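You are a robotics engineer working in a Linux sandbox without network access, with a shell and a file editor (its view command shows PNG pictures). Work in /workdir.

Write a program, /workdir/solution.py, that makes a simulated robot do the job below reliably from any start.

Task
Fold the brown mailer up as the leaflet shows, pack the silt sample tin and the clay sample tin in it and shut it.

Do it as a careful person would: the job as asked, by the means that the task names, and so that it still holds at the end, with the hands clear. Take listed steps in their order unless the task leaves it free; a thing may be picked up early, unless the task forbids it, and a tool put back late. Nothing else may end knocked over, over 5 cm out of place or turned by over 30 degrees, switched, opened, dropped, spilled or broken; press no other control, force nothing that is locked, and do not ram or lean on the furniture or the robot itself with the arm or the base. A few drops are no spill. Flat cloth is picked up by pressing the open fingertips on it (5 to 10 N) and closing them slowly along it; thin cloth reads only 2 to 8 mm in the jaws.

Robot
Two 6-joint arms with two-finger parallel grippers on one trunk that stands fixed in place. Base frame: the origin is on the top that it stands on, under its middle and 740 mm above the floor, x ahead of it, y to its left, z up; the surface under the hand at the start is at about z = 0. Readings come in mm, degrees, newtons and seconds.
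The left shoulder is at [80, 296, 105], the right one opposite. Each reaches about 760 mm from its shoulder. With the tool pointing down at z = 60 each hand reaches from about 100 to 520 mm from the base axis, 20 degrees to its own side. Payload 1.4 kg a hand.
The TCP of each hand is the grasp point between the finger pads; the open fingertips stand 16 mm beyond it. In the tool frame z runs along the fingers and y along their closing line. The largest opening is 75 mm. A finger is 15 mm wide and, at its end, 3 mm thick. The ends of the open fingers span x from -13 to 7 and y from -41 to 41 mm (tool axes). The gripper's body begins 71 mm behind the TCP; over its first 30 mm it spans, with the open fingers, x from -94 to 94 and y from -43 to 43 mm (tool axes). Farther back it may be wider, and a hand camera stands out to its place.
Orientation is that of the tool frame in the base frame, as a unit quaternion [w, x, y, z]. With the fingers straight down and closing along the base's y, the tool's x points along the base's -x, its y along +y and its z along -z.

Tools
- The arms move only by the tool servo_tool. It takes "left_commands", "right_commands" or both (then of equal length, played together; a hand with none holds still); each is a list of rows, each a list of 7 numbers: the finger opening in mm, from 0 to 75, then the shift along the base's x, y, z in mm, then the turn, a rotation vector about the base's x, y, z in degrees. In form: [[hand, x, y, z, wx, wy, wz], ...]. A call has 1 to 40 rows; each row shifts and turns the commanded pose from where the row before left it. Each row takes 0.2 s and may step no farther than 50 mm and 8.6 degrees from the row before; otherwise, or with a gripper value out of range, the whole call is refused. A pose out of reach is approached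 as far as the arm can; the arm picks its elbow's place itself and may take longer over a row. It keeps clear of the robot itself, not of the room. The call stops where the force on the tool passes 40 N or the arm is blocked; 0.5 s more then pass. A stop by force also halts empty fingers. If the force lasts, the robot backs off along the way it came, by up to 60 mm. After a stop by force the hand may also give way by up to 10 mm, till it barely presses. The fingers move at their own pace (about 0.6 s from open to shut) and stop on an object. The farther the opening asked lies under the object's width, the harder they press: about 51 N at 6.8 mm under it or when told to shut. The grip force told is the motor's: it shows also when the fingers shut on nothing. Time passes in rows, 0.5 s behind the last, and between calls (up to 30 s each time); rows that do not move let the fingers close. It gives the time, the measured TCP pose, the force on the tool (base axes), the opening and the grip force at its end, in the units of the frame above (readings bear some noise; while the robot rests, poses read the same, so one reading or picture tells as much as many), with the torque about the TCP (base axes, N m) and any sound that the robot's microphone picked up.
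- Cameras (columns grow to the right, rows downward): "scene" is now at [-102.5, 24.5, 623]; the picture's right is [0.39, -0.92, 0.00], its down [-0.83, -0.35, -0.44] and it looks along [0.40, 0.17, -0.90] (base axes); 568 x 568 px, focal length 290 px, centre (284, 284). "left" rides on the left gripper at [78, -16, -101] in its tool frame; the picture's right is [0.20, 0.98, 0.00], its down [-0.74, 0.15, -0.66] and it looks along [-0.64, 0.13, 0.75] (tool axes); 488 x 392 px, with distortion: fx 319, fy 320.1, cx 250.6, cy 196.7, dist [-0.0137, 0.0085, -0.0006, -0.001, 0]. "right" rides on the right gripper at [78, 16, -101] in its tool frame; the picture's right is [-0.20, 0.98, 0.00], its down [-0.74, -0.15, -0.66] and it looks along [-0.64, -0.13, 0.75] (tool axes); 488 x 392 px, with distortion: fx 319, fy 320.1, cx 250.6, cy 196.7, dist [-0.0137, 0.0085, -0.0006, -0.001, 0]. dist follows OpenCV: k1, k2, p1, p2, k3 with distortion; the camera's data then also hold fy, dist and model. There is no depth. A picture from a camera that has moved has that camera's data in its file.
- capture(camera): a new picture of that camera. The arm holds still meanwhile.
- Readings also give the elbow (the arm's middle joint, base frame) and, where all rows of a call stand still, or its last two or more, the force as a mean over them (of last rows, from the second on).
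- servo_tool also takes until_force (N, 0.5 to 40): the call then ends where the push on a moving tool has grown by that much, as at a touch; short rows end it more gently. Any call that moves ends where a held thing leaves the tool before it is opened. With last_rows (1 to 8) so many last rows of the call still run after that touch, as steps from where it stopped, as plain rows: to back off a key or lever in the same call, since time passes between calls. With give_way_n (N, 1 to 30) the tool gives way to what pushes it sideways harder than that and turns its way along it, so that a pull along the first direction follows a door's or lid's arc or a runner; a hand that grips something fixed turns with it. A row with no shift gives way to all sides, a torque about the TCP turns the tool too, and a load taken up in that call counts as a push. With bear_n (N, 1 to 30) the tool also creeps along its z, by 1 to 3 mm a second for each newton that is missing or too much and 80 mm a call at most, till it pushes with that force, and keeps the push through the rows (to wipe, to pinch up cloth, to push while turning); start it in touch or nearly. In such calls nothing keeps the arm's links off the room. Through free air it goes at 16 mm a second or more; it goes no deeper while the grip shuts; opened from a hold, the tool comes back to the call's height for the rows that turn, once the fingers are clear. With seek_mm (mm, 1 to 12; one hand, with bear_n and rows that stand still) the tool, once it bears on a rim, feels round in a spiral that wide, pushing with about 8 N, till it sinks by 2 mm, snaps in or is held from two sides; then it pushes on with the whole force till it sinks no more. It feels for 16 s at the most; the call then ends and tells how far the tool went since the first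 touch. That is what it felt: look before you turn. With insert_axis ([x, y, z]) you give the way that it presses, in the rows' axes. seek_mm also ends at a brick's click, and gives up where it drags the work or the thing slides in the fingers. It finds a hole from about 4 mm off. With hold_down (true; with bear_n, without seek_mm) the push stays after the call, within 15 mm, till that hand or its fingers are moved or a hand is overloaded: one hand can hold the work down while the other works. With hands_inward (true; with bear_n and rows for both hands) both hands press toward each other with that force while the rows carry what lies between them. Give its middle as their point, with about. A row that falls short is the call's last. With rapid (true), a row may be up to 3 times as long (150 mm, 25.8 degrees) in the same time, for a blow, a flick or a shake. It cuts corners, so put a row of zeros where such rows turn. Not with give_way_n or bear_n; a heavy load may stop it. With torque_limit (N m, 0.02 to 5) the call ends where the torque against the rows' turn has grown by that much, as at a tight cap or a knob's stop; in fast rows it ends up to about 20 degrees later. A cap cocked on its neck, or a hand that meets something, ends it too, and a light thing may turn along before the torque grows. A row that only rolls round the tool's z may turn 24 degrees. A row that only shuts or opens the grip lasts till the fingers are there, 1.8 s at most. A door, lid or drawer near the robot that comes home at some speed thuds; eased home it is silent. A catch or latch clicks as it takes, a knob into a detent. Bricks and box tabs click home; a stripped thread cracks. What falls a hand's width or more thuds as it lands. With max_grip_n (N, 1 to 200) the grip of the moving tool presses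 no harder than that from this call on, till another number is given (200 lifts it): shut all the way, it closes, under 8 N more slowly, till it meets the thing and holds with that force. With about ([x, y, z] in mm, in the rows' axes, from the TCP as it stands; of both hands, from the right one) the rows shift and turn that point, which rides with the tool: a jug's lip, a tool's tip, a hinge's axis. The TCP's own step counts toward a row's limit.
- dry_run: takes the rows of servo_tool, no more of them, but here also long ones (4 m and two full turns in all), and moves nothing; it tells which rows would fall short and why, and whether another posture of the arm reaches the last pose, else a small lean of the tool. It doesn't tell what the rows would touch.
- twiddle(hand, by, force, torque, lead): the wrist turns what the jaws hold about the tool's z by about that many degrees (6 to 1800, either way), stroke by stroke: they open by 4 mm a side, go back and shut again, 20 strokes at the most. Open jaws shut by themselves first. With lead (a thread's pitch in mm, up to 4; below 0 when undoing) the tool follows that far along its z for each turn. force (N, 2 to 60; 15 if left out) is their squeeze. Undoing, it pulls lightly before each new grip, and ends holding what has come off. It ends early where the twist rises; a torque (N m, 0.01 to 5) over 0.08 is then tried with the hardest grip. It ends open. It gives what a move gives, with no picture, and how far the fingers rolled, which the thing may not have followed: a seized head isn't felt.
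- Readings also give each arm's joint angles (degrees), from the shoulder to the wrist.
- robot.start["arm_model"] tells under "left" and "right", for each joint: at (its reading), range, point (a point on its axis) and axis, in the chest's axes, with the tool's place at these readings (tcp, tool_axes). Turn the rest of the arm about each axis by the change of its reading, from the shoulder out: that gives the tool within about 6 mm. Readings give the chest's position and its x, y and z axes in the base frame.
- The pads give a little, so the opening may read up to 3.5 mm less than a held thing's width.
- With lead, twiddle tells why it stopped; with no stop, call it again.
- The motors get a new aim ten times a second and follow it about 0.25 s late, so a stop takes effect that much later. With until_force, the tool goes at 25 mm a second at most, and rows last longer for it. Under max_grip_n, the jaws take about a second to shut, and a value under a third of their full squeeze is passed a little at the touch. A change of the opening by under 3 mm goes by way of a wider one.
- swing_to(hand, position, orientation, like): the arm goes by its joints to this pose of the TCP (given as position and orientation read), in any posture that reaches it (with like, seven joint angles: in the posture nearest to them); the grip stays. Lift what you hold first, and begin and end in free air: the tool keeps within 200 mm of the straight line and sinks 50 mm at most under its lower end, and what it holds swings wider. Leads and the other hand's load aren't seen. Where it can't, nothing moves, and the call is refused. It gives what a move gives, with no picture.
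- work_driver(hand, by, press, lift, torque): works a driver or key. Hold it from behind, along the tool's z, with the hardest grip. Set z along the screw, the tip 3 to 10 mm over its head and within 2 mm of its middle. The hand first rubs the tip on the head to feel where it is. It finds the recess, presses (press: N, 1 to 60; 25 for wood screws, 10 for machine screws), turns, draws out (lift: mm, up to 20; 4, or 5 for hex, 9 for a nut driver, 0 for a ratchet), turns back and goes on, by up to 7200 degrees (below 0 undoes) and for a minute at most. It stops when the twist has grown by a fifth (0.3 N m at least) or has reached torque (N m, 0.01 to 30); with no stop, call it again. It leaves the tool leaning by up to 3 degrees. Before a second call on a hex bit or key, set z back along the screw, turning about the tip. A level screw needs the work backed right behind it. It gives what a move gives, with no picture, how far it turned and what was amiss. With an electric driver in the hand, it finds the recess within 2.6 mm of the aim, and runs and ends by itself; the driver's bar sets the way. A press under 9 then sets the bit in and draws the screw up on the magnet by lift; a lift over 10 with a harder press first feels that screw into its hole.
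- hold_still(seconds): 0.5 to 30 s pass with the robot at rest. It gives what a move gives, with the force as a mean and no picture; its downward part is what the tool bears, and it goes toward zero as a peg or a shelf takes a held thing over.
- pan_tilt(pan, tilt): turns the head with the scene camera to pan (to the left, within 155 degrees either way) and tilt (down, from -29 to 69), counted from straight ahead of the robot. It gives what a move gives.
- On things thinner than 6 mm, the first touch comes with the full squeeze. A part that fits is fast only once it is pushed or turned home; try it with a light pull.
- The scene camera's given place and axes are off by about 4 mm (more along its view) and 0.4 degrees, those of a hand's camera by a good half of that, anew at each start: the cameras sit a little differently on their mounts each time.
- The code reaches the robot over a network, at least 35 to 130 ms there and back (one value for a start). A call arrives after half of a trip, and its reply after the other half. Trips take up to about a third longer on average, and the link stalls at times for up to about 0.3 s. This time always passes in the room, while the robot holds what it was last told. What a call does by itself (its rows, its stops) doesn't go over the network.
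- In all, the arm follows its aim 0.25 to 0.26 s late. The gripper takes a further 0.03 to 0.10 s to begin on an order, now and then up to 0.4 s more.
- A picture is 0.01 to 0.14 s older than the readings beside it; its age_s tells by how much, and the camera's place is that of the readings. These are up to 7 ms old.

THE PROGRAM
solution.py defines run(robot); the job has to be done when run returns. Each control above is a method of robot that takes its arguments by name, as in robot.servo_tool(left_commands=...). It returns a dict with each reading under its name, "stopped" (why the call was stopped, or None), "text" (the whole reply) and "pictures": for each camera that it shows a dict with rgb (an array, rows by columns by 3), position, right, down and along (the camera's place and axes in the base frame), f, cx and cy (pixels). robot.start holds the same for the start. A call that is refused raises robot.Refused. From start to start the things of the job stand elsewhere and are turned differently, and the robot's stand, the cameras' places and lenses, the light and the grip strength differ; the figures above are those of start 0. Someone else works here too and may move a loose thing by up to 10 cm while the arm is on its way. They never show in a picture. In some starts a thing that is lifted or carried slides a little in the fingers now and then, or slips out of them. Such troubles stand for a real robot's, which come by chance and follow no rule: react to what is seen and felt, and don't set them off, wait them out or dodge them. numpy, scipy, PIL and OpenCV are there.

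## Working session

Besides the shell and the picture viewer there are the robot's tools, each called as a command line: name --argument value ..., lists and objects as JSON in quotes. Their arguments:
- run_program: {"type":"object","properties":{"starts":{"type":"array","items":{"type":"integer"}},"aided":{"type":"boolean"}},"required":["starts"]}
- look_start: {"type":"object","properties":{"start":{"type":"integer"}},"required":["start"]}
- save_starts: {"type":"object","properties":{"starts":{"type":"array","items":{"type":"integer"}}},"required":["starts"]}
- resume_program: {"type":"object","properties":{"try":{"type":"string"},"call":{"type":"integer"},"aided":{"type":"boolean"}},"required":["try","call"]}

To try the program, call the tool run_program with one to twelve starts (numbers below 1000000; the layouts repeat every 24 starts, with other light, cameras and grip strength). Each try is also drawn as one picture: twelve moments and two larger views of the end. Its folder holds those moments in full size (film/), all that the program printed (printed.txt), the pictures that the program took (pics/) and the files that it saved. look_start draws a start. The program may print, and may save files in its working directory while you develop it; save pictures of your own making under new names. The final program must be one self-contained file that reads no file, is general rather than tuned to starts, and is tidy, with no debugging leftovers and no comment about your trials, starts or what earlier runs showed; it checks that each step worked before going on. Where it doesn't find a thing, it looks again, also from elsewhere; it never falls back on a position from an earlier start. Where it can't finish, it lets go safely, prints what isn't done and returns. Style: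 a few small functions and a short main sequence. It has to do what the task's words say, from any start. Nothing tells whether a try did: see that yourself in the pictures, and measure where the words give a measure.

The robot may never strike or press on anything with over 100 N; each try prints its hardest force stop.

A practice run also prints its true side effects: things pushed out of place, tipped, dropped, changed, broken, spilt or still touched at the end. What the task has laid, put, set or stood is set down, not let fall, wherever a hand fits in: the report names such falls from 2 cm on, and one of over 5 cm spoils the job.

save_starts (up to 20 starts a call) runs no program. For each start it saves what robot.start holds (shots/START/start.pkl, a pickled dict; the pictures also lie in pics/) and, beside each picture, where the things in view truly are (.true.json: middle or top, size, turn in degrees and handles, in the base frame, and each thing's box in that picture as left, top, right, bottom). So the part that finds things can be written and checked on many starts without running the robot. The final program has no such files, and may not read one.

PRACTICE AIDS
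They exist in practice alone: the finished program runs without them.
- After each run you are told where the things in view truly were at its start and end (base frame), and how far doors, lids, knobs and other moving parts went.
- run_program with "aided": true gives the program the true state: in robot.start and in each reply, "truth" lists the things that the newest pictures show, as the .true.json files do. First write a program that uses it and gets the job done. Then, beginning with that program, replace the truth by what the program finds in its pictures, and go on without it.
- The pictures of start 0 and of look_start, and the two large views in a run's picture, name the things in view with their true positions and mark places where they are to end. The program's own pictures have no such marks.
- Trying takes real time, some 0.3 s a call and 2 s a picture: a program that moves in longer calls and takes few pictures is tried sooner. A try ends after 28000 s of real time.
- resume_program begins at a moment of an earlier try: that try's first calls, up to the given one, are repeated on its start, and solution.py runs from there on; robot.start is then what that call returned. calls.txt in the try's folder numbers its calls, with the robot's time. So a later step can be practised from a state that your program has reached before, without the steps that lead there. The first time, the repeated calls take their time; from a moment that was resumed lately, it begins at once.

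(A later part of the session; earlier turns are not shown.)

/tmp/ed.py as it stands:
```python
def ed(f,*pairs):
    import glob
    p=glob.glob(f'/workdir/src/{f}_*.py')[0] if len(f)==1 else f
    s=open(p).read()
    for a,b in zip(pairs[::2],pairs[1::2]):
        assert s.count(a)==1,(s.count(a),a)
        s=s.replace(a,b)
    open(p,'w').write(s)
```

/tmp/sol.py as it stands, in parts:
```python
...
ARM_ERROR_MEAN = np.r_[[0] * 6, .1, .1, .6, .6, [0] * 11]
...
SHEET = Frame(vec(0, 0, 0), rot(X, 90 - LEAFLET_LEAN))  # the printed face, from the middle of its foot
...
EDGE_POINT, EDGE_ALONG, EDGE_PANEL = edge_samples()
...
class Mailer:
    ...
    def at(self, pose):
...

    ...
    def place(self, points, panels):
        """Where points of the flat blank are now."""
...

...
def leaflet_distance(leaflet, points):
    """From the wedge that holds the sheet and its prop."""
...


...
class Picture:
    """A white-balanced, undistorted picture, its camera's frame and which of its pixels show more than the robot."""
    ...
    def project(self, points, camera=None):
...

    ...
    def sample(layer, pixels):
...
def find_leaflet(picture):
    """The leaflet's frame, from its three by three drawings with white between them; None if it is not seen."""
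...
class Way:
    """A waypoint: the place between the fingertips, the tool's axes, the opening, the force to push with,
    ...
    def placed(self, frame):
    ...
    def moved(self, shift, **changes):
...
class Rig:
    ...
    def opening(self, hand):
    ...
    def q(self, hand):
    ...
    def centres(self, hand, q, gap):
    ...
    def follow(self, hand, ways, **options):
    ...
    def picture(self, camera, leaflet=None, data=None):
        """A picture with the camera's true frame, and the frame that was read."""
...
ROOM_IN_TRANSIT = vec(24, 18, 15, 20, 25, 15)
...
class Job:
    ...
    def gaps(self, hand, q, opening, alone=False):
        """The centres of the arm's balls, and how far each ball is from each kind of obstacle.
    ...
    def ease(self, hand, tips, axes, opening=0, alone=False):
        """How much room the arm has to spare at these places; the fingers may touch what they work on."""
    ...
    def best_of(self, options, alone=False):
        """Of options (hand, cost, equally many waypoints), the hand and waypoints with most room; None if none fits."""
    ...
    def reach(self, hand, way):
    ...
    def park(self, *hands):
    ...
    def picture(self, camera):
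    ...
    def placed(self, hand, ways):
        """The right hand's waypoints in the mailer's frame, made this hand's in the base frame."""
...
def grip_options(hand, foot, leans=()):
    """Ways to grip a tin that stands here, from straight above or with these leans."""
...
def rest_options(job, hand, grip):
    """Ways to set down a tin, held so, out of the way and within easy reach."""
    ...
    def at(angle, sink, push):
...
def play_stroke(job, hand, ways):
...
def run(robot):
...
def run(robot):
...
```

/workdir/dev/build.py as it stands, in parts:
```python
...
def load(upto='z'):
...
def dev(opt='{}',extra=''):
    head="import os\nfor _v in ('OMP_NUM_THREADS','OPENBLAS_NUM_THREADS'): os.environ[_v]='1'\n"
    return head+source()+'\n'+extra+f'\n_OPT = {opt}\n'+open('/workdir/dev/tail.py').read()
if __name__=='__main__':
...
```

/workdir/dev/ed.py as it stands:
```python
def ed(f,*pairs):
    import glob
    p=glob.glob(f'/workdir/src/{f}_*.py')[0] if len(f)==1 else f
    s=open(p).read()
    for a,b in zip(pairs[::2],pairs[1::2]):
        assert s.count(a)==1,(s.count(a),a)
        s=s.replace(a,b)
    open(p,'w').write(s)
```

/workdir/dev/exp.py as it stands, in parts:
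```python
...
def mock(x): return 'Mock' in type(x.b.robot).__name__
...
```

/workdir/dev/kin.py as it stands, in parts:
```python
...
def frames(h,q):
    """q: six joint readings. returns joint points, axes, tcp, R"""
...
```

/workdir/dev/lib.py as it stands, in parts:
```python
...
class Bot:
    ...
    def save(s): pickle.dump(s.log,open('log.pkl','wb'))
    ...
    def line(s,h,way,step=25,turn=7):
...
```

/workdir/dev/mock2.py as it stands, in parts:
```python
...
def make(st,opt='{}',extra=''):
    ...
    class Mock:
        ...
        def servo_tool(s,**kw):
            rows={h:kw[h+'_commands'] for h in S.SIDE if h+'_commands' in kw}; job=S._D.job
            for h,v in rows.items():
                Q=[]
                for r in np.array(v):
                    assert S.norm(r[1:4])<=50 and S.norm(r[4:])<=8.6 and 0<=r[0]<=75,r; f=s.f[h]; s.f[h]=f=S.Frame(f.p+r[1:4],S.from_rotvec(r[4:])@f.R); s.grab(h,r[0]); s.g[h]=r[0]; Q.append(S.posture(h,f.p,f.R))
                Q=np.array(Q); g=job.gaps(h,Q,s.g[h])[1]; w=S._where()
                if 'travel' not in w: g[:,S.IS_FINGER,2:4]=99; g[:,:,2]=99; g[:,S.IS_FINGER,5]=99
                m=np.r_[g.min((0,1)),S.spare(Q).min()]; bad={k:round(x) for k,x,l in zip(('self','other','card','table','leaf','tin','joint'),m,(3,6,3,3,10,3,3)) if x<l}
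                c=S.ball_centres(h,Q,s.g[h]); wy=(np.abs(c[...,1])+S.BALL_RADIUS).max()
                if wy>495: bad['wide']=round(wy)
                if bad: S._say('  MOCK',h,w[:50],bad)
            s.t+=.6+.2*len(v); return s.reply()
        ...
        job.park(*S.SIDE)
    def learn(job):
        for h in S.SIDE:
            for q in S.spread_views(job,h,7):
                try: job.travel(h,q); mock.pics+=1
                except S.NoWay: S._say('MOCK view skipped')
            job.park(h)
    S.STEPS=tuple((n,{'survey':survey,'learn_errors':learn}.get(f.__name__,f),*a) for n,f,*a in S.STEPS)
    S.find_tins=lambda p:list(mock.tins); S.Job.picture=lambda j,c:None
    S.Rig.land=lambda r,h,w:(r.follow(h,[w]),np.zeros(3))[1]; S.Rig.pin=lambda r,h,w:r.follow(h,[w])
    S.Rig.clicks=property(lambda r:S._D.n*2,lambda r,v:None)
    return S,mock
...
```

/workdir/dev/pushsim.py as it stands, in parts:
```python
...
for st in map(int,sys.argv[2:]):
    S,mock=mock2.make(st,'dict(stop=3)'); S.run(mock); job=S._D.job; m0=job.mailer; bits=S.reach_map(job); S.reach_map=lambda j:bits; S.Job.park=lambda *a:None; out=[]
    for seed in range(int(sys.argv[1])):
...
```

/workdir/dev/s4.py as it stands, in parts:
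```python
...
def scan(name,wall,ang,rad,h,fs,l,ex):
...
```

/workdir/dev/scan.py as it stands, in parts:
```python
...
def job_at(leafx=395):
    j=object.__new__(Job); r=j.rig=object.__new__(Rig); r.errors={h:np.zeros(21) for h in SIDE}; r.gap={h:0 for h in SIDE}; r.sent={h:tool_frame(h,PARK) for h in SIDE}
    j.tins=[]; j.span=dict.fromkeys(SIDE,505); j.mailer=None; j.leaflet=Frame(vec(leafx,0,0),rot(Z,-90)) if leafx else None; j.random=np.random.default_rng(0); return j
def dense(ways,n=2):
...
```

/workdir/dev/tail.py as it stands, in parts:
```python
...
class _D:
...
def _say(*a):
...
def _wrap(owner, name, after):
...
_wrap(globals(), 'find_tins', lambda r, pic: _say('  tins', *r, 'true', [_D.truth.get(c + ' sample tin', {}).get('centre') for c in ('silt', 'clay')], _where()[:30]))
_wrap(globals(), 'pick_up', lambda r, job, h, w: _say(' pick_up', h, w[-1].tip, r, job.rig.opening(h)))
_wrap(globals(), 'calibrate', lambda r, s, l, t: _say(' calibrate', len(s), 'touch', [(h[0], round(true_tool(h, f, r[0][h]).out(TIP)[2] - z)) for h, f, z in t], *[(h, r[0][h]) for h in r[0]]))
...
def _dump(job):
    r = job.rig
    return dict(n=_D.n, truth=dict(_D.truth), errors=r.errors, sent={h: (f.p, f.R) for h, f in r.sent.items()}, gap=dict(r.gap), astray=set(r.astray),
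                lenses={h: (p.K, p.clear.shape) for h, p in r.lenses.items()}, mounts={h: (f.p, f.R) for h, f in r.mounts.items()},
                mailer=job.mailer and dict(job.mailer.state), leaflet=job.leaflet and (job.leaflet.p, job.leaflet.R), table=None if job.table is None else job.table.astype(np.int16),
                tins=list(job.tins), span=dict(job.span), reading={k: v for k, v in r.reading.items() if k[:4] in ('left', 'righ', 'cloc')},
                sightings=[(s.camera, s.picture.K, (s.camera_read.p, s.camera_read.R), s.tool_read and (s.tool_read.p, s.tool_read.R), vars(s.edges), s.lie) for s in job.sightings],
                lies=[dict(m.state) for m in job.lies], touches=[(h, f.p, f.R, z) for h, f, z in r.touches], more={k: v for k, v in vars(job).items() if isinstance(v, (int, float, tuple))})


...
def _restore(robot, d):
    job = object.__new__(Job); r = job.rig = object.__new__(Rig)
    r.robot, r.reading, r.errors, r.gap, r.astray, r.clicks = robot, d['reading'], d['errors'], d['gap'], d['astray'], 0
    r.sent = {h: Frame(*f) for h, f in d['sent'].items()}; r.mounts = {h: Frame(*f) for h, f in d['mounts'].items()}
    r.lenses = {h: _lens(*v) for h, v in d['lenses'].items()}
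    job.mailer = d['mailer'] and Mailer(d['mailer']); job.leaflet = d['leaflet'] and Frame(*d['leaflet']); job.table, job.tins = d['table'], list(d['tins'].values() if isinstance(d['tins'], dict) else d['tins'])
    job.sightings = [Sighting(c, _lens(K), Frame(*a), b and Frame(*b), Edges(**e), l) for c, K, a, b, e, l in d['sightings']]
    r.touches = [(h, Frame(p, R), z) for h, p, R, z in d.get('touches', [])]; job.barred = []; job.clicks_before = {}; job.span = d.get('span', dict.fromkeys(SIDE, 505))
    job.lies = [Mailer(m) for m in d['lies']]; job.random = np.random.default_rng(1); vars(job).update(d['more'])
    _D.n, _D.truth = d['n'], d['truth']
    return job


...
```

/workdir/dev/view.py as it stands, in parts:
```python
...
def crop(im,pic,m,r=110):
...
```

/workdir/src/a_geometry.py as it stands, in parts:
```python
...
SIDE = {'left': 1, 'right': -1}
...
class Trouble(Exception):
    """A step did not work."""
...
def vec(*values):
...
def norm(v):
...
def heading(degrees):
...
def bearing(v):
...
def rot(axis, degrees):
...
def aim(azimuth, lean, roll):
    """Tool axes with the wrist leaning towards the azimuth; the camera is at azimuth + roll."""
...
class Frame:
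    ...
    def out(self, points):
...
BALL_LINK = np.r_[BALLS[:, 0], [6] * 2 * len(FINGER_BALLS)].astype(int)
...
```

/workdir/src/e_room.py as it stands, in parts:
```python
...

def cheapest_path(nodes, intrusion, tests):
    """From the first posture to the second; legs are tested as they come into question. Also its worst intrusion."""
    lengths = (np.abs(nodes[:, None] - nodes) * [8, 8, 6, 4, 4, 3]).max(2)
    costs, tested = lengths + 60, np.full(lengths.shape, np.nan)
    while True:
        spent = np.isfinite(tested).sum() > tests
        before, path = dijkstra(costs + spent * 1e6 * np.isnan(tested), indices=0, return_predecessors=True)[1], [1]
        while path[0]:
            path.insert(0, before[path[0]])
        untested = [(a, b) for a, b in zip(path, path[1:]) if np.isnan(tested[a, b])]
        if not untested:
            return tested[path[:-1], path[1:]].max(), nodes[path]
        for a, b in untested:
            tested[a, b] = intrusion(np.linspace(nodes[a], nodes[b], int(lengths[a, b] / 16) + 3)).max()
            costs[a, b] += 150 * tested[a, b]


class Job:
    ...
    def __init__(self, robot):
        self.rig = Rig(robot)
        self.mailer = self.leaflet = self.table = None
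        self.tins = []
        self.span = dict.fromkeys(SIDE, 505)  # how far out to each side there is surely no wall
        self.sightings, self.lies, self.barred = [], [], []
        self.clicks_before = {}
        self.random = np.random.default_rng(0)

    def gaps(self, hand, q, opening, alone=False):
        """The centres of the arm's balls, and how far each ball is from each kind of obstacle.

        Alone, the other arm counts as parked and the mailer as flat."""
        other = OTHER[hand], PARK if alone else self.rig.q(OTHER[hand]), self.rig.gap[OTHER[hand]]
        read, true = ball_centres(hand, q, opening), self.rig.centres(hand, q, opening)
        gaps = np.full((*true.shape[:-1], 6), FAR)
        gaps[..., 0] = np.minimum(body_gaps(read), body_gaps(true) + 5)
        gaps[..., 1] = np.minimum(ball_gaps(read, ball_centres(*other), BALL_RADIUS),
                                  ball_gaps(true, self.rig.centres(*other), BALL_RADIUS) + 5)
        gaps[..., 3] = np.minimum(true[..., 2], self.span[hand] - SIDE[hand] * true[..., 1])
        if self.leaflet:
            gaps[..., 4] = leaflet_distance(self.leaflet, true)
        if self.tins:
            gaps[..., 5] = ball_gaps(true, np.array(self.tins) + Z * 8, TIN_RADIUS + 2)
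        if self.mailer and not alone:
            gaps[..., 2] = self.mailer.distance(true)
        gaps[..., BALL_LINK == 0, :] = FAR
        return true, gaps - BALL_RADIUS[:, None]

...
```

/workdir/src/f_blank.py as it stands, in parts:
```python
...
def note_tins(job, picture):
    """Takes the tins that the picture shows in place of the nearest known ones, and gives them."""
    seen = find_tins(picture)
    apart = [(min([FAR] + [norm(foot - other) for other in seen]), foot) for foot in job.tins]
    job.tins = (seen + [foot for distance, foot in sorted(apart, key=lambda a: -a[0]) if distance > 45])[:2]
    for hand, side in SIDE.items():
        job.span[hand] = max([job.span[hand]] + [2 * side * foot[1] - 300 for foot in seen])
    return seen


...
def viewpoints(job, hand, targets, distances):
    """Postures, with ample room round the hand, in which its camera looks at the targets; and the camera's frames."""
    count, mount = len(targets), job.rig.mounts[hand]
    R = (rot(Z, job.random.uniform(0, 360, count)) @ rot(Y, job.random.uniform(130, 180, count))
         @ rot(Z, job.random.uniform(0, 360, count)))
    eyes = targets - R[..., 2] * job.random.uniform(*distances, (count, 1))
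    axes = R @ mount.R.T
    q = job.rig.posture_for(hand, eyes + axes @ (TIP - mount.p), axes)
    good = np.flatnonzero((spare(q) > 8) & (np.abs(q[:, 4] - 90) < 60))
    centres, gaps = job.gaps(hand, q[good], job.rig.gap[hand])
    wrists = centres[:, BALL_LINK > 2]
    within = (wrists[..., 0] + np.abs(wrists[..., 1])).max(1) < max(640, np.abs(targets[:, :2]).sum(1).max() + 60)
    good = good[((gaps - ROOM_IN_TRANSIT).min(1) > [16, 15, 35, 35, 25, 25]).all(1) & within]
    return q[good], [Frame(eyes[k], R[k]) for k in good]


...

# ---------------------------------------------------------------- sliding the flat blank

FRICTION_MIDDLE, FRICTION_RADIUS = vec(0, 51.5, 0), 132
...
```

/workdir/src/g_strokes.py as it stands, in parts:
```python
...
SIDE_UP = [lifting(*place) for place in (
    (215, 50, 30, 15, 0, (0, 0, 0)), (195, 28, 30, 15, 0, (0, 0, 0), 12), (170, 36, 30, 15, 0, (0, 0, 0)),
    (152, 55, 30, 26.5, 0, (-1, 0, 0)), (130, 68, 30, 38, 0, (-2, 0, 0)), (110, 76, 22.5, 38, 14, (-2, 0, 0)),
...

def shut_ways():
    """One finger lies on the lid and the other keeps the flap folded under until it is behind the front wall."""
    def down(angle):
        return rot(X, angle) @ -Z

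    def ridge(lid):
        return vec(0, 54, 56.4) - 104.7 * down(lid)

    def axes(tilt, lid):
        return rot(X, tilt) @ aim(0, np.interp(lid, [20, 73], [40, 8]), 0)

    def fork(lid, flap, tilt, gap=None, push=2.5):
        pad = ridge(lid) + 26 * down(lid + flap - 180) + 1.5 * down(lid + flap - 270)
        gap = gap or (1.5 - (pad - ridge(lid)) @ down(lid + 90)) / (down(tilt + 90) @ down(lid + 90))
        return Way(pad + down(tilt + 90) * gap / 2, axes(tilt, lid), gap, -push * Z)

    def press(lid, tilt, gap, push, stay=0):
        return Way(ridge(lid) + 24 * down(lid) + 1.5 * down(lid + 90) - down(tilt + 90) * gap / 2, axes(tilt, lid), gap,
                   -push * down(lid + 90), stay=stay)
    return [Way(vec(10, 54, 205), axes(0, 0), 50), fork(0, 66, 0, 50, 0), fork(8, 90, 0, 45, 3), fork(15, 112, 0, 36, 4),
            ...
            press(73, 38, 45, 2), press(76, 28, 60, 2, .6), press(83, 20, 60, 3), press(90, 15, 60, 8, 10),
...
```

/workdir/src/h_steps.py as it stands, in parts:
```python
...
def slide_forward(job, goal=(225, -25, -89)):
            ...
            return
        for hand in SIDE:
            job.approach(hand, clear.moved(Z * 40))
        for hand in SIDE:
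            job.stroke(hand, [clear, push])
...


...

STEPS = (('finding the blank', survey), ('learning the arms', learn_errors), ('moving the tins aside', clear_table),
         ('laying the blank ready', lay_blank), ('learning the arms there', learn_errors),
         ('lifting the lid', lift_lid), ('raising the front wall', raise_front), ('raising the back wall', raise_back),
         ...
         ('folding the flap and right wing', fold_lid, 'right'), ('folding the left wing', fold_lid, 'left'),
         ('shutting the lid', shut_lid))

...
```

View /tmp/m.png

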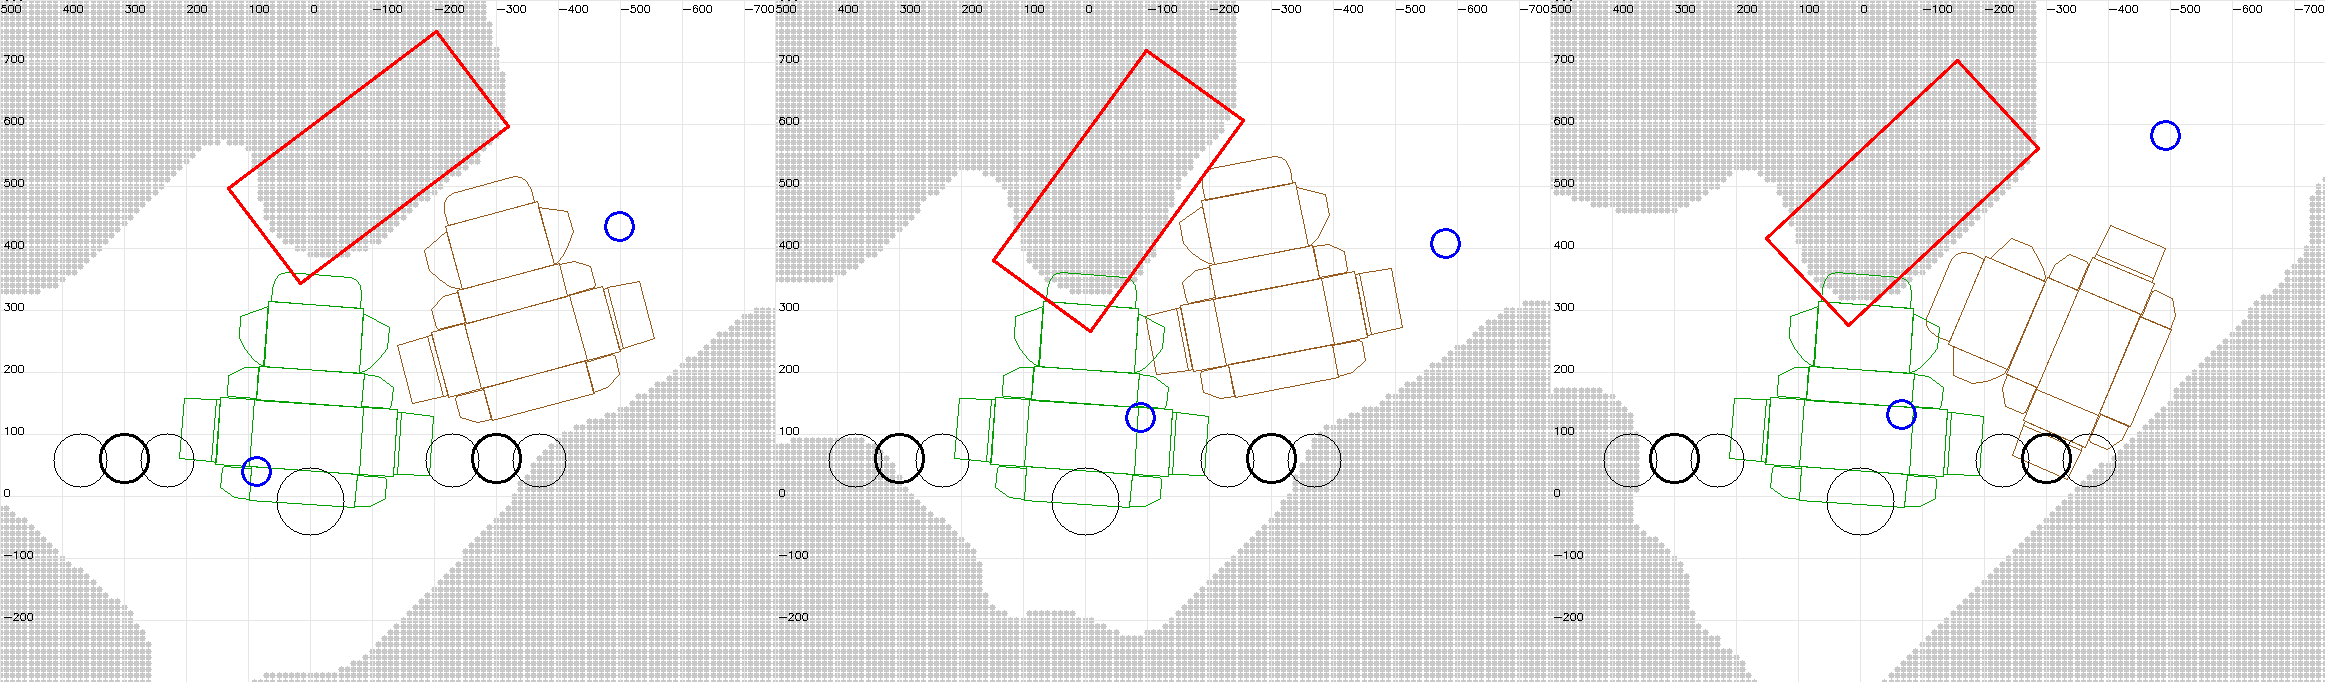

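```bash
cd /workdir/dev; python3 - <<'E'
import build,pickle,numpy as np; P=build.load(); from prog import *
np.set_printoptions(precision=0,suppress=True)
for s,px in ((5,[(255,88),(430,135),(20,315),(120,225)]),(21,[(197,157),(337,170),(10,395),(80,300)]),(22,[(114,148),(279,143),(5,370)])):
    d=pickle.load(open(f'/workdir/shots/{s}/start.pkl','rb'))['pictures']['scene']
    for u,v in px:
        r=np.array(d['along'])+np.array(d['right'])*(u-d['cx'])/d['f']+np.array(d['down'])*(v-d['cy'])/d['f']; p=np.array(d['position']); g=p-r*p[2]/r[2]; print(s,g,round(g[0]+g[1]),round(g[0]-g[1]))
from PIL import Image
W=Image.new('RGB',(488*3,392+500))
for i,s in enumerate((5,21,22)): W.paste(Image.open(f'/workdir/shots/{s}/pics/000_left.png').convert('RGB'),(488*i,0))
for i,(s,b) in enumerate(((5,(110,130,270,294)),(21,(70,200,230,364)),(22,(0,200,170,364)))): W.paste(Image.open(f'/workdir/shots/{s}/pics/000_scene.png').convert('RGB').crop(b).resize((488,500),Image.BICUBIC),(488*i,392))
W.save('/tmp/m.png')
E
cat ../src/c_vision.py | grep -n "def find_leaflet" -A48
```

```text
5 [1100. -350.    0.] 750 1450
5 [ 588. -842.    0.] -253 1430
5 [356. 487.   0.] 843 -131
5 [557. 235.   0.] 791 322
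21 [1103. -358.    0.] 745 1461
21 [ 682. -814.    0.] -132 1496
21 [374. 382.   0.] 756 -9
21 [563. 208.   0.] 771 355
22 [1116. -345.    0.] 771 1461
22 [ 614. -840.    0.] -226 1454
22 [474. 305.   0.] 778 169
158:def find_leaflet(picture):
159-    """The leaflet's frame, from its three by three drawings with white between them; None if it is not seen."""
160-    def spots(columns, rows):
161-        return SHEET.out(np.array([(a, b, 0.) for a in columns for b in rows]))
162-    drawn, blank = spots((-150, -110, -20, 20, 110, 150), (58, 138, 218)), spots((-66, 66), (58, 138, 218))
163-    blank = np.r_[blank, spots((-130, 0, 130), (8, 270)), spots((-165, -35, 95), (168,)), spots((-200, 200), (58, 138))]
164-    points, weights = np.r_[drawn, blank], np.r_[[1] * len(drawn), [-1] * len(blank)]
165-    ink = np.clip(picture.warmth / (picture.rgb.sum(2) + .15) / .04 - 1, -1, 1)
166-    evidence = cv2.GaussianBlur(ink * picture.clear, (0, 0), 1.5)
167-
168-    def best(middle, shifts, turns):
169-        feet = middle + np.array([(a, b, 0) for a in shifts for b in shifts])
170-        found = []
171-        for turn in turns:
172-            R = rot(Z, turn)
173-            scores = picture.sample(evidence, picture.project(feet[:, None] + points @ R.T)) @ weights
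174-            scores[(feet - picture.camera.p) @ R[:, 1] < 0] = 0
175-            found.append((scores.max(), turn, feet[scores.argmax()]))
176-        return max(found, key=lambda f: f[0])
177-    _, turn, foot = best(vec(100, 0, 0), np.arange(-540, 541, 15), range(0, 360, 6))
178-    score, turn, foot = best(foot, np.arange(-18, 19, 3), turn + np.arange(-6, 7))
179-    return Frame(foot, rot(Z, turn)) if score > 15 else None
180-
181-
182-def find_tins(picture):
183-    """The feet of the tins in view. From above, a tin is a pale disc with dark lettering that stands out from its shade."""
184-    light = np.log(picture.rgb.min(2).clip(0) + .1)
185-    tops = np.dstack([*np.mgrid[-300:700:3, -750:750:3], np.full((334, 500), TIN_HEIGHT)])
186-    pixels, radius = picture.project(tops), np.hypot(*np.mgrid[-30:31:3, -30:31:3])
187-    text, label, rim, shade = (np.float32(ring / ring.sum()) for ring in (
188-        radius < 11, np.abs(radius - 16) < 3, np.abs(radius - 22) < 2, np.abs(radius - 26) < 3))
189-    likeness = np.pad(np.max([cv2.matchTemplate(picture.sample(light, pixels), template, cv2.TM_CCOEFF_NORMED)
190-                              for template in (label - shade, 2 * label - text - rim)], 0), 10)
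191-    peaks = (likeness == cv2.dilate(likeness, np.ones((13, 13)))) & (likeness > .2)
192-    peaks &= cv2.blur(picture.sample(picture.clear, pixels), (11, 11)) > .7
193-    peaks &= picture.camera.p[2] - TIN_HEIGHT > .45 * norm(tops - picture.camera.p)
194-    shifts = np.array([(a, b, 0) for a in range(-6, 7) for b in range(-6, 7)])
195-    spokes = heading(np.arange(0, 360, 15))[:, None] * np.arange(27)[:, None]
196-    found = []
197-    for top in tops[peaks][np.argsort(-likeness[peaks])[:30]]:
198-        polar = picture.sample(light, picture.project(top + shifts[:, None, None] + spokes))
199-        roundness = np.tanh((polar[..., 16:24] - polar[..., 19:27]) / .1).mean(1).max(1)
200-        best = roundness.argmax()
201-        if roundness[best] > .6 and polar[best, :, 14:20].max(1).mean() - polar[best, :, :11].mean() > .05:
202-            found.append((roundness[best], (top + shifts[best]) * [1., 1, 0]))
203-    return [foot for _, foot in sorted(found, key=lambda f: -f[0])]
204-
205-
206-# ---------------------------------------------------------------- calibration
```

View /tmp/m.png

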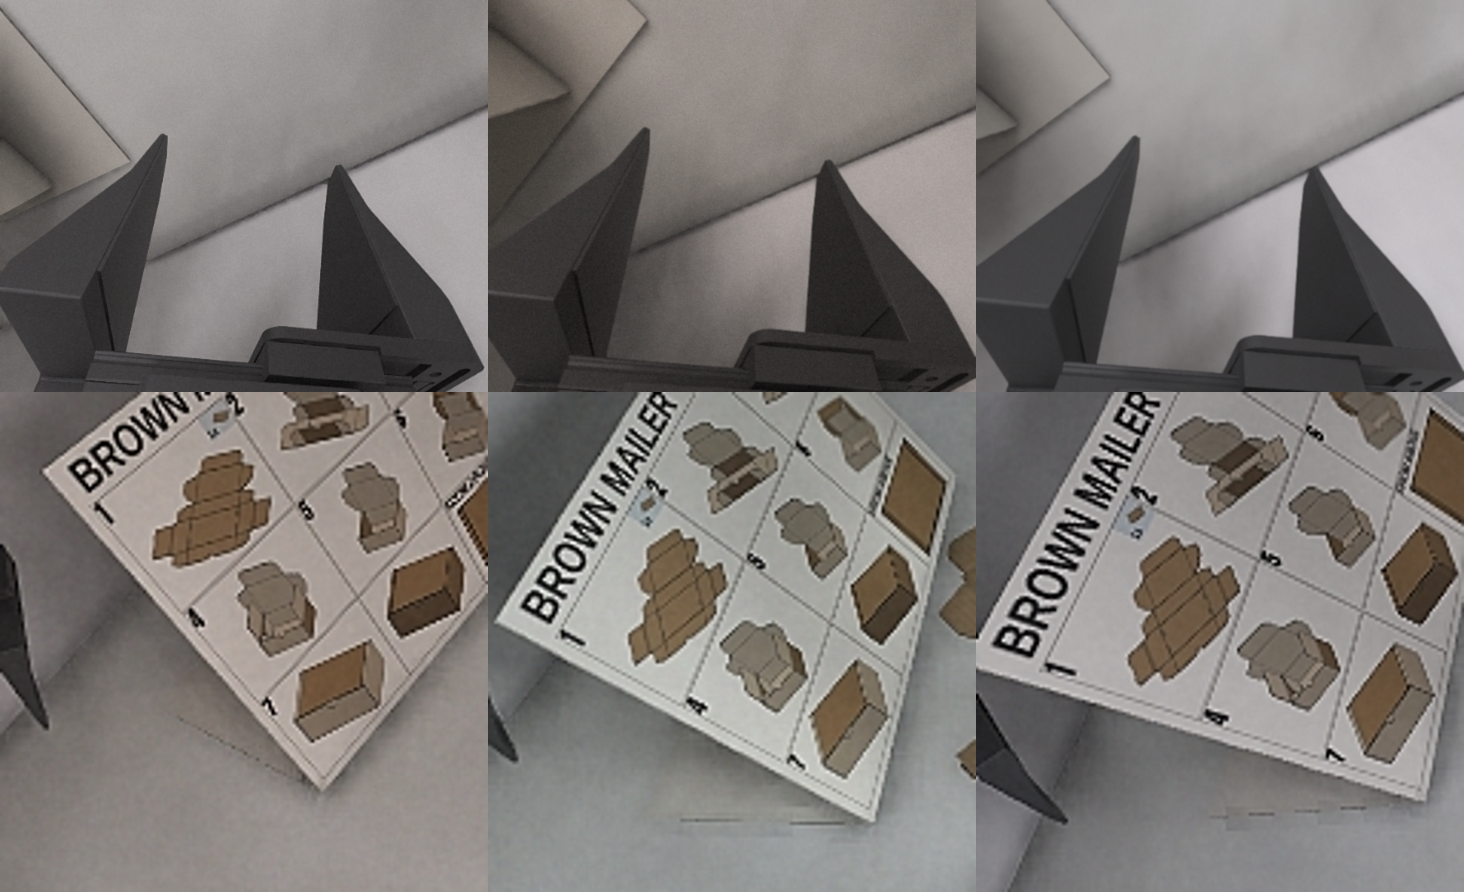

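```bash
cd /workdir/dev; python3 - <<'E'
from ed import ed
ed('e','''        self.mailer = self.leaflet = self.table = None
''','''        self.mailer = self.leaflet = self.leaflet_home = self.table = None
''','''dict.fromkeys(SIDE, 505)  # how far out to each side there is surely no wall''','''dict.fromkeys(SIDE, (505, 520))  # how far to each side, and half ahead of it, there is surely no wall''',
'''        gaps[..., 3] = np.minimum(true[..., 2], self.span[hand] - SIDE[hand] * true[..., 1])
''','''        gaps[..., 3] = np.minimum(true[..., 2], (self.span[hand] - outwards(hand, true)).min(-1))
''','''def cheapest_path(''','''def outwards(hand, points):
    """How far the points are to the hand's side, and half ahead of it."""
    return points @ heading(SIDE[hand] * vec(90, 45)).T


def cheapest_path(''')
ed('f','''    for hand, side in SIDE.items():
        job.span[hand] = max([job.span[hand]] + [2 * side * foot[1] - 300 for foot in seen])
''','''    for hand in SIDE:
        job.span[hand] = np.max([job.span[hand], *(outwards(hand, foot) * (2, 3) - (300, 780) for foot in seen)], 0)
''','''    centres, gaps = job.gaps(hand, q[good], job.rig.gap[hand])
    wrists = centres[:, BALL_LINK > 2]
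    within = (wrists[..., 0] + np.abs(wrists[..., 1])).max(1) < max(640, np.abs(targets[:, :2]).sum(1).max() + 60)
    good = good[((gaps - ROOM_IN_TRANSIT).min(1) > [16, 15, 35, 35, 25, 25]).all(1) & within]
''','''    gaps = job.gaps(hand, q[good], job.rig.gap[hand])[1]
    good = good[((gaps - ROOM_IN_TRANSIT).min(1) > [16, 15, 35, 35, 25, 25]).all(1)]
''','''# ---------------------------------------------------------------- sliding the flat blank
''','''# ---------------------------------------------------------------- the leaflet

WORK_MIDDLE = vec(250, 0, 0)


def leaflet_grips(frames):
    """Ways to grip a side edge of the leaflet where it stands in each of these frames."""
    options = []
    for hand, end, height, tilt, roll in product(SIDE, (-1, 1), (190, 225, 260), (0, 15), (0, 180)):
        axes = SHEET.R @ rot(Z, end * tilt) @ rot(Y, -90 * end) @ rot(Z, 90 + roll)
        grip = Way(SHEET.out(vec(188 * end, height, -1)), axes, 56, step=12)
        options.append((hand, 0, [way.placed(frame) for frame in frames for way in (grip.moved(axes[:, 2] * -60), grip)]))
    return options


def slide_leaflet(job, goal):
    """Takes the leaflet by a side edge and slides it to the goal."""
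    rig = job.rig
    for _ in range(4):
        job.park(*SIDE)
        leaflet = find_leaflet(rig.picture('scene')[0]) or job.leaflet
        job.leaflet = None
        found = job.best_of(leaflet_grips((leaflet, goal)))
        job.leaflet = leaflet
        if norm(leaflet.p - goal.p) < 20:
            return
        if not found:
            break
        hand, (before, grip, after, there) = found
        job.reach(hand, before)
        rig.follow(hand, [grip, replace(grip, gap=0, stay=1)])
        if .8 < rig.opening(hand) < 8:
            rig.follow(hand, [replace(there, gap=0, step=8, stay=.4)])
            job.leaflet, grip, before = goal, there, after
        rig.follow(hand, [replace(grip, stay=.8), before])
    raise Trouble('the leaflet does not slide')


def make_room(job):
    """Slides the leaflet along its length if it stands where the mailer is to be folded."""
    if job.leaflet and leaflet_distance(job.leaflet, WORK_MIDDLE) < 120:
        home = job.leaflet_home = job.leaflet_home or job.leaflet
        slid = (Frame(home.out(X * length), home.R) for length in sorted(range(-500, 501, 10), key=abs))
        slide_leaflet(job, next(frame for frame in slid if leaflet_distance(frame, WORK_MIDDLE) > 195))


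# ---------------------------------------------------------------- sliding the flat blank
''')
ed('g','''def shut_ways():''','''# The open fingers push the shut mailer by its back wall towards the front.
SHOVE = [Way(vec(0, v, z), aim(-90, 0, 0), 60, step=10) for v, z in ((78, 90), (78, 22), (-10, 22), (5, 22), (5, 90))]


def shut_ways():''')
ed('h','''STEPS = (''','''def put_leaflet_back(job):
    if job.leaflet_home:
        if leaflet_distance(job.leaflet_home, job.mailer.place(EDGE_POINT, EDGE_PANEL)).min() < 30:
            play_stroke(job, 'right', SHOVE)
            job.mailer = job.mailer.at(job.mailer.pose - X * 70)
        slide_leaflet(job, job.leaflet_home)


STEPS = (''','''         ('laying the blank ready', lay_blank), ('learning the arms there', learn_errors),''','''         ('moving the leaflet aside', make_room), ('laying the blank ready', lay_blank),
         ('learning the arms there', learn_errors),''','''         ('shutting the lid', shut_lid))''','''         ('shutting the lid', shut_lid), ('putting the leaflet back', put_leaflet_back))''')
ed('/workdir/dev/tail.py',"job.span = d.get('span', dict.fromkeys(SIDE, 505))","job.span = d['span']; job.leaflet_home = d.get('home') and Frame(*d['home'])",
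"tins=list(job.tins), span=dict(job.span),","tins=list(job.tins), span=dict(job.span), home=job.leaflet_home and (job.leaflet_home.p, job.leaflet_home.R),",
"_wrap(globals(), 'pick_up'","_wrap(globals(), 'find_leaflet', lambda r, pic: _say('  leaflet', r and (r.out(vec(0, 96, 0)), round(bearing(r.R[:, 0]))), 'true', [_D.truth.get('mailer leaflet', {}).get(k) for k in ('centre', 'yaw', 'tilt')]))\n_wrap(globals(), 'pick_up'")
ed('/workdir/dev/scan.py',"dict.fromkeys(SIDE,505)","dict.fromkeys(SIDE,(505,520))")
ed('/workdir/dev/mock2.py',"    S.find_tins=lambda p:list(mock.tins);","    _fl=S.find_leaflet; S.find_leaflet=lambda p:None if S._D.job.mailer else _fl(p)\n    S.find_tins=lambda p:list(mock.tins);",
"if wy>495: bad['wide']=round(wy)","if wy>495 and job.span[h][0]<506: bad['wide']=round(wy)")
ed('/workdir/dev/pushsim.py','dict(stop=3)','dict(stop=4)')
E
head -22 ../src/a_geometry.py
```

```text
"""Folds the brown mailer as its leaflet shows, packs the two sample tins in it and shuts it.

Units are mm, degrees and newtons. The mailer's own frame has its origin under the middle of the base panel, u towards
the right side wall, v towards the lid and z up. Strokes are written in that frame for the right hand and are
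mirrored for the left.
"""
import re
from contextlib import suppress
from dataclasses import dataclass, replace

import cv2
import numpy as np
from scipy.ndimage import distance_transform_edt, map_coordinates
from scipy.optimize import least_squares
from scipy.sparse.csgraph import dijkstra
from scipy.spatial.transform import Rotation

X, Y, Z = np.eye(3)
SIDE = {'left': 1, 'right': -1}
OTHER = {'left': 'right', 'right': 'left'}
```

```bash
cd /workdir/dev; python3 - <<'E'
from ed import ed
ed('a','from dataclasses import dataclass, replace\n','from dataclasses import dataclass, replace\nfrom itertools import product\n')
E
export OMP_NUM_THREADS=1; m(){ timeout 500 python3 mock2.py "dict(steps=lambda s:[s[0]]+s[2:5]+s[6:])" $@ ; }; m 5 22 > /tmp/mockA.txt 2>&1 & m 21 > /tmp/mockB.txt 2>&1; wait; cat /tmp/mockA.txt /tmp/mockB.txt; grep -E "MOCK|no route|TROUBLE" /tmp/trace{5,21,22}.txt | cut -c6-200
```

```text
# 5 ALL OK 863.8000000000002 
   pics 78 cpu 40 pushes 5
# 22 trouble 1 6 Trouble('a sample tin cannot be moved aside') ['clear_table:1244', 'move_aside:1227'] 
trouble 1 6 Trouble('a sample tin cannot be moved aside') ['clear_table:1244', 'move_aside:1227'] 
trouble 1 6 Trouble('a sample tin cannot be moved aside') ['clear_table:1244', 'move_aside:1227'] 
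trouble 1 6 Trouble('a sample tin cannot be moved aside') ['clear_table:1244', 'move_aside:1227'] 
trouble 1 6 Trouble('a sample tin cannot be moved aside') ['clear_table:1244', 'move_aside:1227'] 
FAILED 1 Trouble(Trouble('a sample tin cannot be moved aside')) ['persist:1975'] 
   pics 5 cpu 2 pushes 0
# 21 ALL OK 894.1999999999999 
   pics 81 cpu 51 pushes 6
trace5.txt:1   MOCK left servo_tool<travel<park<survey<persist {'table': -4}
trace5.txt:12   MOCK left servo_tool<travel<reach<move_aside<clear_table<per {'wide': 499}
trace5.txt:13   MOCK left servo_tool<set_down<move_aside<clear_table<persist {'wide': 499}
trace5.txt:14   MOCK left servo_tool<set_down<move_aside<clear_table<persist {'wide': 499}
trace5.txt:15   MOCK left servo_tool<set_down<move_aside<clear_table<persist {'wide': 499}
trace5.txt:21   MOCK left servo_tool<slide_leaflet<make_room<persist {'leaf': -12}
trace5.txt:22   MOCK left servo_tool<slide_leaflet<make_room<persist {'leaf': -46}
trace5.txt:23   MOCK left servo_tool<slide_leaflet<make_room<persist {'leaf': -25}
trace5.txt:210   MOCK right servo_tool<stroke<roll_side_in<lock_side<persist {'other': 4}
trace5.txt:227   MOCK left servo_tool<travel<reach<approach<roll_side_in<lock {'table': -15}
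trace5.txt:233   MOCK left servo_tool<travel<reach<approach<play_stroke<roll_ {'table': -15}
trace5.txt:234   MOCK left servo_tool<stroke<play_stroke<roll_side_in<lock_si {'table': -8}
trace5.txt:235   MOCK left servo_tool<stroke<roll_side_in<lock_side<persist {'other': 4}
trace5.txt:258   MOCK left servo_tool<travel<reach<pick_up<pack_tins<persist {'wide': 499}
trace5.txt:259   MOCK left servo_tool<pick_up<pack_tins<persist {'wide': 499}
trace5.txt:260   MOCK left servo_tool<pick_up<pack_tins<persist {'wide': 499}
trace5.txt:261   MOCK left servo_tool<pick_up<pack_tins<persist {'wide': 499}
trace5.txt:315   MOCK left servo_tool<slide_leaflet<put_leaflet_back<persist {'leaf': -12}
trace5.txt:316   MOCK left servo_tool<slide_leaflet<put_leaflet_back<persist {'leaf': -10}
trace5.txt:317   MOCK left servo_tool<slide_leaflet<put_leaflet_back<persist {'leaf': -25}
trace21.txt:1   MOCK left servo_tool<travel<park<survey<persist {'table': -9}
trace21.txt:22   MOCK left servo_tool<slide_leaflet<make_room<persist {'leaf': -12}
trace21.txt:23   MOCK left servo_tool<slide_leaflet<make_room<persist {'leaf': -34}
trace21.txt:24   MOCK left servo_tool<slide_leaflet<make_room<persist {'leaf': -25}
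trace21.txt:216   MOCK right servo_tool<stroke<roll_side_in<lock_side<persist {'other': 4}
trace21.txt:233   MOCK left servo_tool<travel<reach<approach<roll_side_in<lock {'table': -20}
trace21.txt:239   MOCK left servo_tool<travel<reach<approach<play_stroke<roll_ {'table': -20}
trace21.txt:240   MOCK left servo_tool<stroke<play_stroke<roll_side_in<lock_si {'table': -12}
trace21.txt:241   MOCK left servo_tool<stroke<roll_side_in<lock_side<persist {'other': 4}
trace21.txt:301   MOCK left servo_tool<travel<reach<approach<play_stroke<fold_ {'table': -1}
trace21.txt:326   MOCK left servo_tool<slide_leaflet<put_leaflet_back<persist {'leaf': -12}
trace21.txt:327   MOCK left servo_tool<slide_leaflet<put_leaflet_back<persist {'leaf': -11}
trace21.txt:328   MOCK left servo_tool<slide_leaflet<put_leaflet_back<persist {'leaf': -25}
trace22.txt:1   MOCK left servo_tool<travel<park<survey<persist {'table': -9}
trace22.txt:6 TROUBLE Trouble('a sample tin cannot be moved aside') ['clear_table:1244', 'move_aside:1227'] 
trace22.txt:6 TROUBLE Trouble('a sample tin cannot be moved aside') ['clear_table:1244', 'move_aside:1227'] 
trace22.txt:6 TROUBLE Trouble('a sample tin cannot be moved aside') ['clear_table:1244', 'move_aside:1227'] 
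trace22.txt:6 TROUBLE Trouble('a sample tin cannot be moved aside') ['clear_table:1244', 'move_aside:1227'] 
trace22.txt:6 TROUBLE Trouble('a sample tin cannot be moved aside') ['clear_table:1244', 'move_aside:1227'] 
```

```bash
cd /workdir/dev; export OMP_NUM_THREADS=1; python3 - <<'E'
import mock2,os,numpy as np; os.chdir('/tmp')
S,mock=mock2.make(22,'dict(stop=1)'); S.run(mock); job=S._D.job; print(job.tins,job.span)
foot=min(job.tins,key=lambda f:abs(f[1]))
for h in S.SIDE:
    t=job.best_of(S.grip_options(h,foot,(10,20,35))); print(h,t and t[1][-1].axes)
    if t:
        o=S.rest_options(job,h,t[1][-1]); print(len(o), job.best_of(o))
        tips,axes=(np.array([[getattr(w,p) for w in ws] for *_,ws in o]) for p in ('tip','axes'))
        if len(o): print(job.ease(h,tips,axes,75).min(1).reshape(-1,12).max(1), tips[::12,1])
E
python3 - <<'E'
import build,pickle,numpy as np,cv2; P=build.load(); from prog import *
ims=[]
for s in (5,21,22):
    st=pickle.load(open(f'/workdir/shots/{s}/start.pkl','rb'))
    print(s,st['left_position'],st['right_position'])
    for cam in ('scene','left'):
        p=Picture(st['pictures'][cam])
        d,a=np.mgrid[620:440:-1,-350:150:1]
        G=d[...,None]*heading(45)+a[...,None]*heading(-45)
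        im=np.dstack([p.sample(p.rgb[...,c],p.project(G)) for c in range(3)]); im=(np.clip(im/im.max(),0,1)*255).astype(np.uint8).copy()
        for k in (500,520,540,560): cv2.line(im,(0,620-k),(25,620-k),(0,0,255)); cv2.putText(im,str(k),(28,624-k),0,.35,(0,0,255))
        ims.append(im)
cv2.imwrite('/tmp/m.png',np.vstack([np.hstack(ims[k::2]) for k in (0,1)]))
E
```

```text
ALL OK 4.4 
[array([132., -67.,   0.]), array([ 582., -493.,    0.])] {'left': array([505., 520.]), 'right': array([ 686. , 1500.4])}
left [[-0.9 -0.5  0. ]
 [-0.5  0.9  0. ]
 [ 0.   0.  -1. ]]
108 None
[ -3.6 -11.7  -2.   -3.  -16.4 -16.1  -3.9 -76.2 -13.1] [[130. 400.   6.]
 [130. 440.   6.]
 [130. 480.   6.]
 [215. 400.   6.]
 [215. 440.   6.]
 [215. 480.   6.]
 [290. 400.   6.]
 [290. 440.   6.]
 [290. 480.   6.]]
right [[-0.8  0.6  0. ]
 [ 0.6  0.8  0. ]
 [ 0.   0.  -1. ]]
0 None
5 [389.1, 218.9, 131.8] [158.5, -538.6, 130.7]
21 [388.1, 219.2, 131.8] [158.2, -538.5, 130.6]
22 [389.5, 219.1, 131.9] [158.7, -539.4, 131.3]
```

View /tmp/m.png

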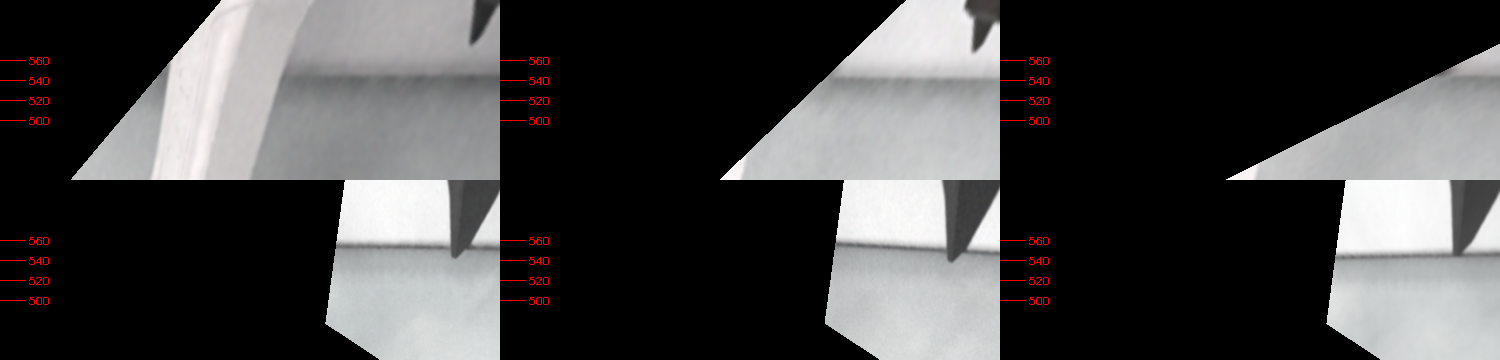

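```bash
cd /workdir/dev; export OMP_NUM_THREADS=1; python3 - <<'E'
from ed import ed
ed('e','(505, 520)','(505, 535)'); ed('scan.py' if 0 else '/workdir/dev/scan.py','(505,520)','(505,535)')
ed('f','(300, 780)','(300, 765)')
ed('g','(215, 50, 30, 15, 0, (0, 0, 0)), (195, 28, 30, 15, 0,','(213, 50, 22, 15, 0, (0, 0, 0)), (195, 28, 24, 15, 0,')
E
python3 - <<'E'
from scan import *
j=job_at(None); j.rig.errors={h:ARM_ERROR_MEAN for h in SIDE}
xs=range(-20,321,20); print('   ',*[f'{x:4d}' for x in xs])
for y in range(340,500,15):
    row=[]
    for x in xs:
        ax=np.array([aim(0,0,r) for r in range(0,360,10)])
        e=np.minimum(*(j.ease('left',np.tile(vec(x,y,z),(36,1)),ax,75,True) for z in (6,31))); row.append(e.max())
    print(y,*[f'{max(e,-99):4.0f}' for e in row])
E
```

```text
     -20    0   20   40   60   80  100  120  140  160  180  200  220  240  260  280  300  320
340   -2   -2   -0   -4   -3   -2   -3   -0   -2    5   11   24   38   39   39   26   12   -3
355   -3   -7   -3   -5   -1   -5   -3   -7  -12    3   12   32   38   38   29   15    0  -11
370   -1   -1   -2   -1   -5   -1  -15  -15   -1    5   22   29   33   27   18    4   -3   -1
385    8    2   -7  -13  -23  -13  -13   -7    3   14   20   24   19   13    5   -8  -14  -12
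400   13    2   -0   -7   -0   -7   -0    2   11   13   17   11    6   -1   -0  -21   -8  -15
415    9   -4  -14  -13  -12  -13  -14   -0    7   13    4   -1   -7   -2  -12   -7   -3   -6
430   -1   -8  -13  -17  -21  -17  -13   -8    3   -2   -8  -13   -6  -26   -4  -14  -13   -8
445   -3   -5  -10   -0  -28   -0  -10   -5   -3  -14   -4  -22   -3   -9   -2   -6  -15  -17
460  -15   -3  -13   -8  -33   -8  -13   -3  -15  -12  -18   -6  -29   -9  -12   -5   -7  -15
475  -22   -1  -13  -14   -2  -14  -13   -1  -22   -7  -25   -7   -6   -2  -13  -14   -0   -2
490  -18  -16   -0  -19   -6  -19   -0  -16  -18   -3   -4   -2  -15   -5   -6  -17  -15   -2
```

```bash
cd /workdir/dev; export OMP_NUM_THREADS=1; python3 - <<'E'
from ed import ed
ed('f','for x in (130, 215, 290) for y in (400, 440, 480))','for x in (140, 180, 215, 290) for y in (375, 400, 440, 480))','''            for turn in range(0, 360, 30):
                down''','''            for turn in range(0, 360, 15):
                down''')
E
m(){ timeout 560 python3 mock2.py "dict(steps=lambda s:[s[0]]+s[2:5]+s[6:])" $@ ; }; m 5 22 0 1 > /tmp/mockA.txt 2>&1 & m 21 19 13 3 > /tmp/mockB.txt 2>&1; wait; cat /tmp/mockA.txt /tmp/mockB.txt; grep -E "MOCK|no route|TROUBLE" /tmp/trace{5,21,22,0,1,19,13,3}.txt | grep -v -E "slide_leaflet|'other': 4" | cut -c6-200
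```

```text
# 5 ALL OK 863.0000000000002 
   pics 78 cpu 41 pushes 5
# 22 ALL OK 919.3999999999999 
   pics 82 cpu 43 pushes 6
# 0 ALL OK 802.2 
   pics 74 cpu 41 pushes 3
# 1 ALL OK 872.1999999999999 
   pics 82 cpu 56 pushes 7
# 21 ALL OK 886.3999999999999 
   pics 81 cpu 51 pushes 6
# 19 ALL OK 890.7999999999997 
   pics 82 cpu 44 pushes 7
# 13 ALL OK 883.0000000000002 
   pics 84 cpu 80 pushes 9
# 3 ALL OK 882.5999999999999 
   pics 84 cpu 55 pushes 8
trace22.txt:1   MOCK left servo_tool<travel<park<survey<persist {'table': 2}
trace0.txt:4   MOCK right servo_tool<travel<park<survey<persist {'table': -50}
trace1.txt:4   MOCK right servo_tool<travel<park<survey<persist {'table': -50}
trace19.txt:1   MOCK left servo_tool<travel<park<survey<persist {'table': -40}
trace19.txt:4   MOCK right servo_tool<travel<park<survey<persist {'table': -50}
trace13.txt:1   MOCK left servo_tool<travel<park<survey<persist {'table': -49}
trace13.txt:4   MOCK right servo_tool<travel<park<survey<persist {'table': -50}
trace13.txt:33   no route right [ 35.6  -2.6 124.   46.8  61.9 -66.9] goal [137.   -5.4 125.   63.5  88.9  15.9] travel<reach<push_blank<lay_blank<persist
trace13.txt:48   MOCK left servo_tool<push_blank<lay_blank<persist {'self': 2}
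trace13.txt:49   MOCK left servo_tool<lift<push_blank<lay_blank<persist {'self': 2}
trace3.txt:1   MOCK left servo_tool<travel<park<survey<persist {'table': -50}
trace3.txt:4   MOCK right servo_tool<travel<park<survey<persist {'table': -49}
```

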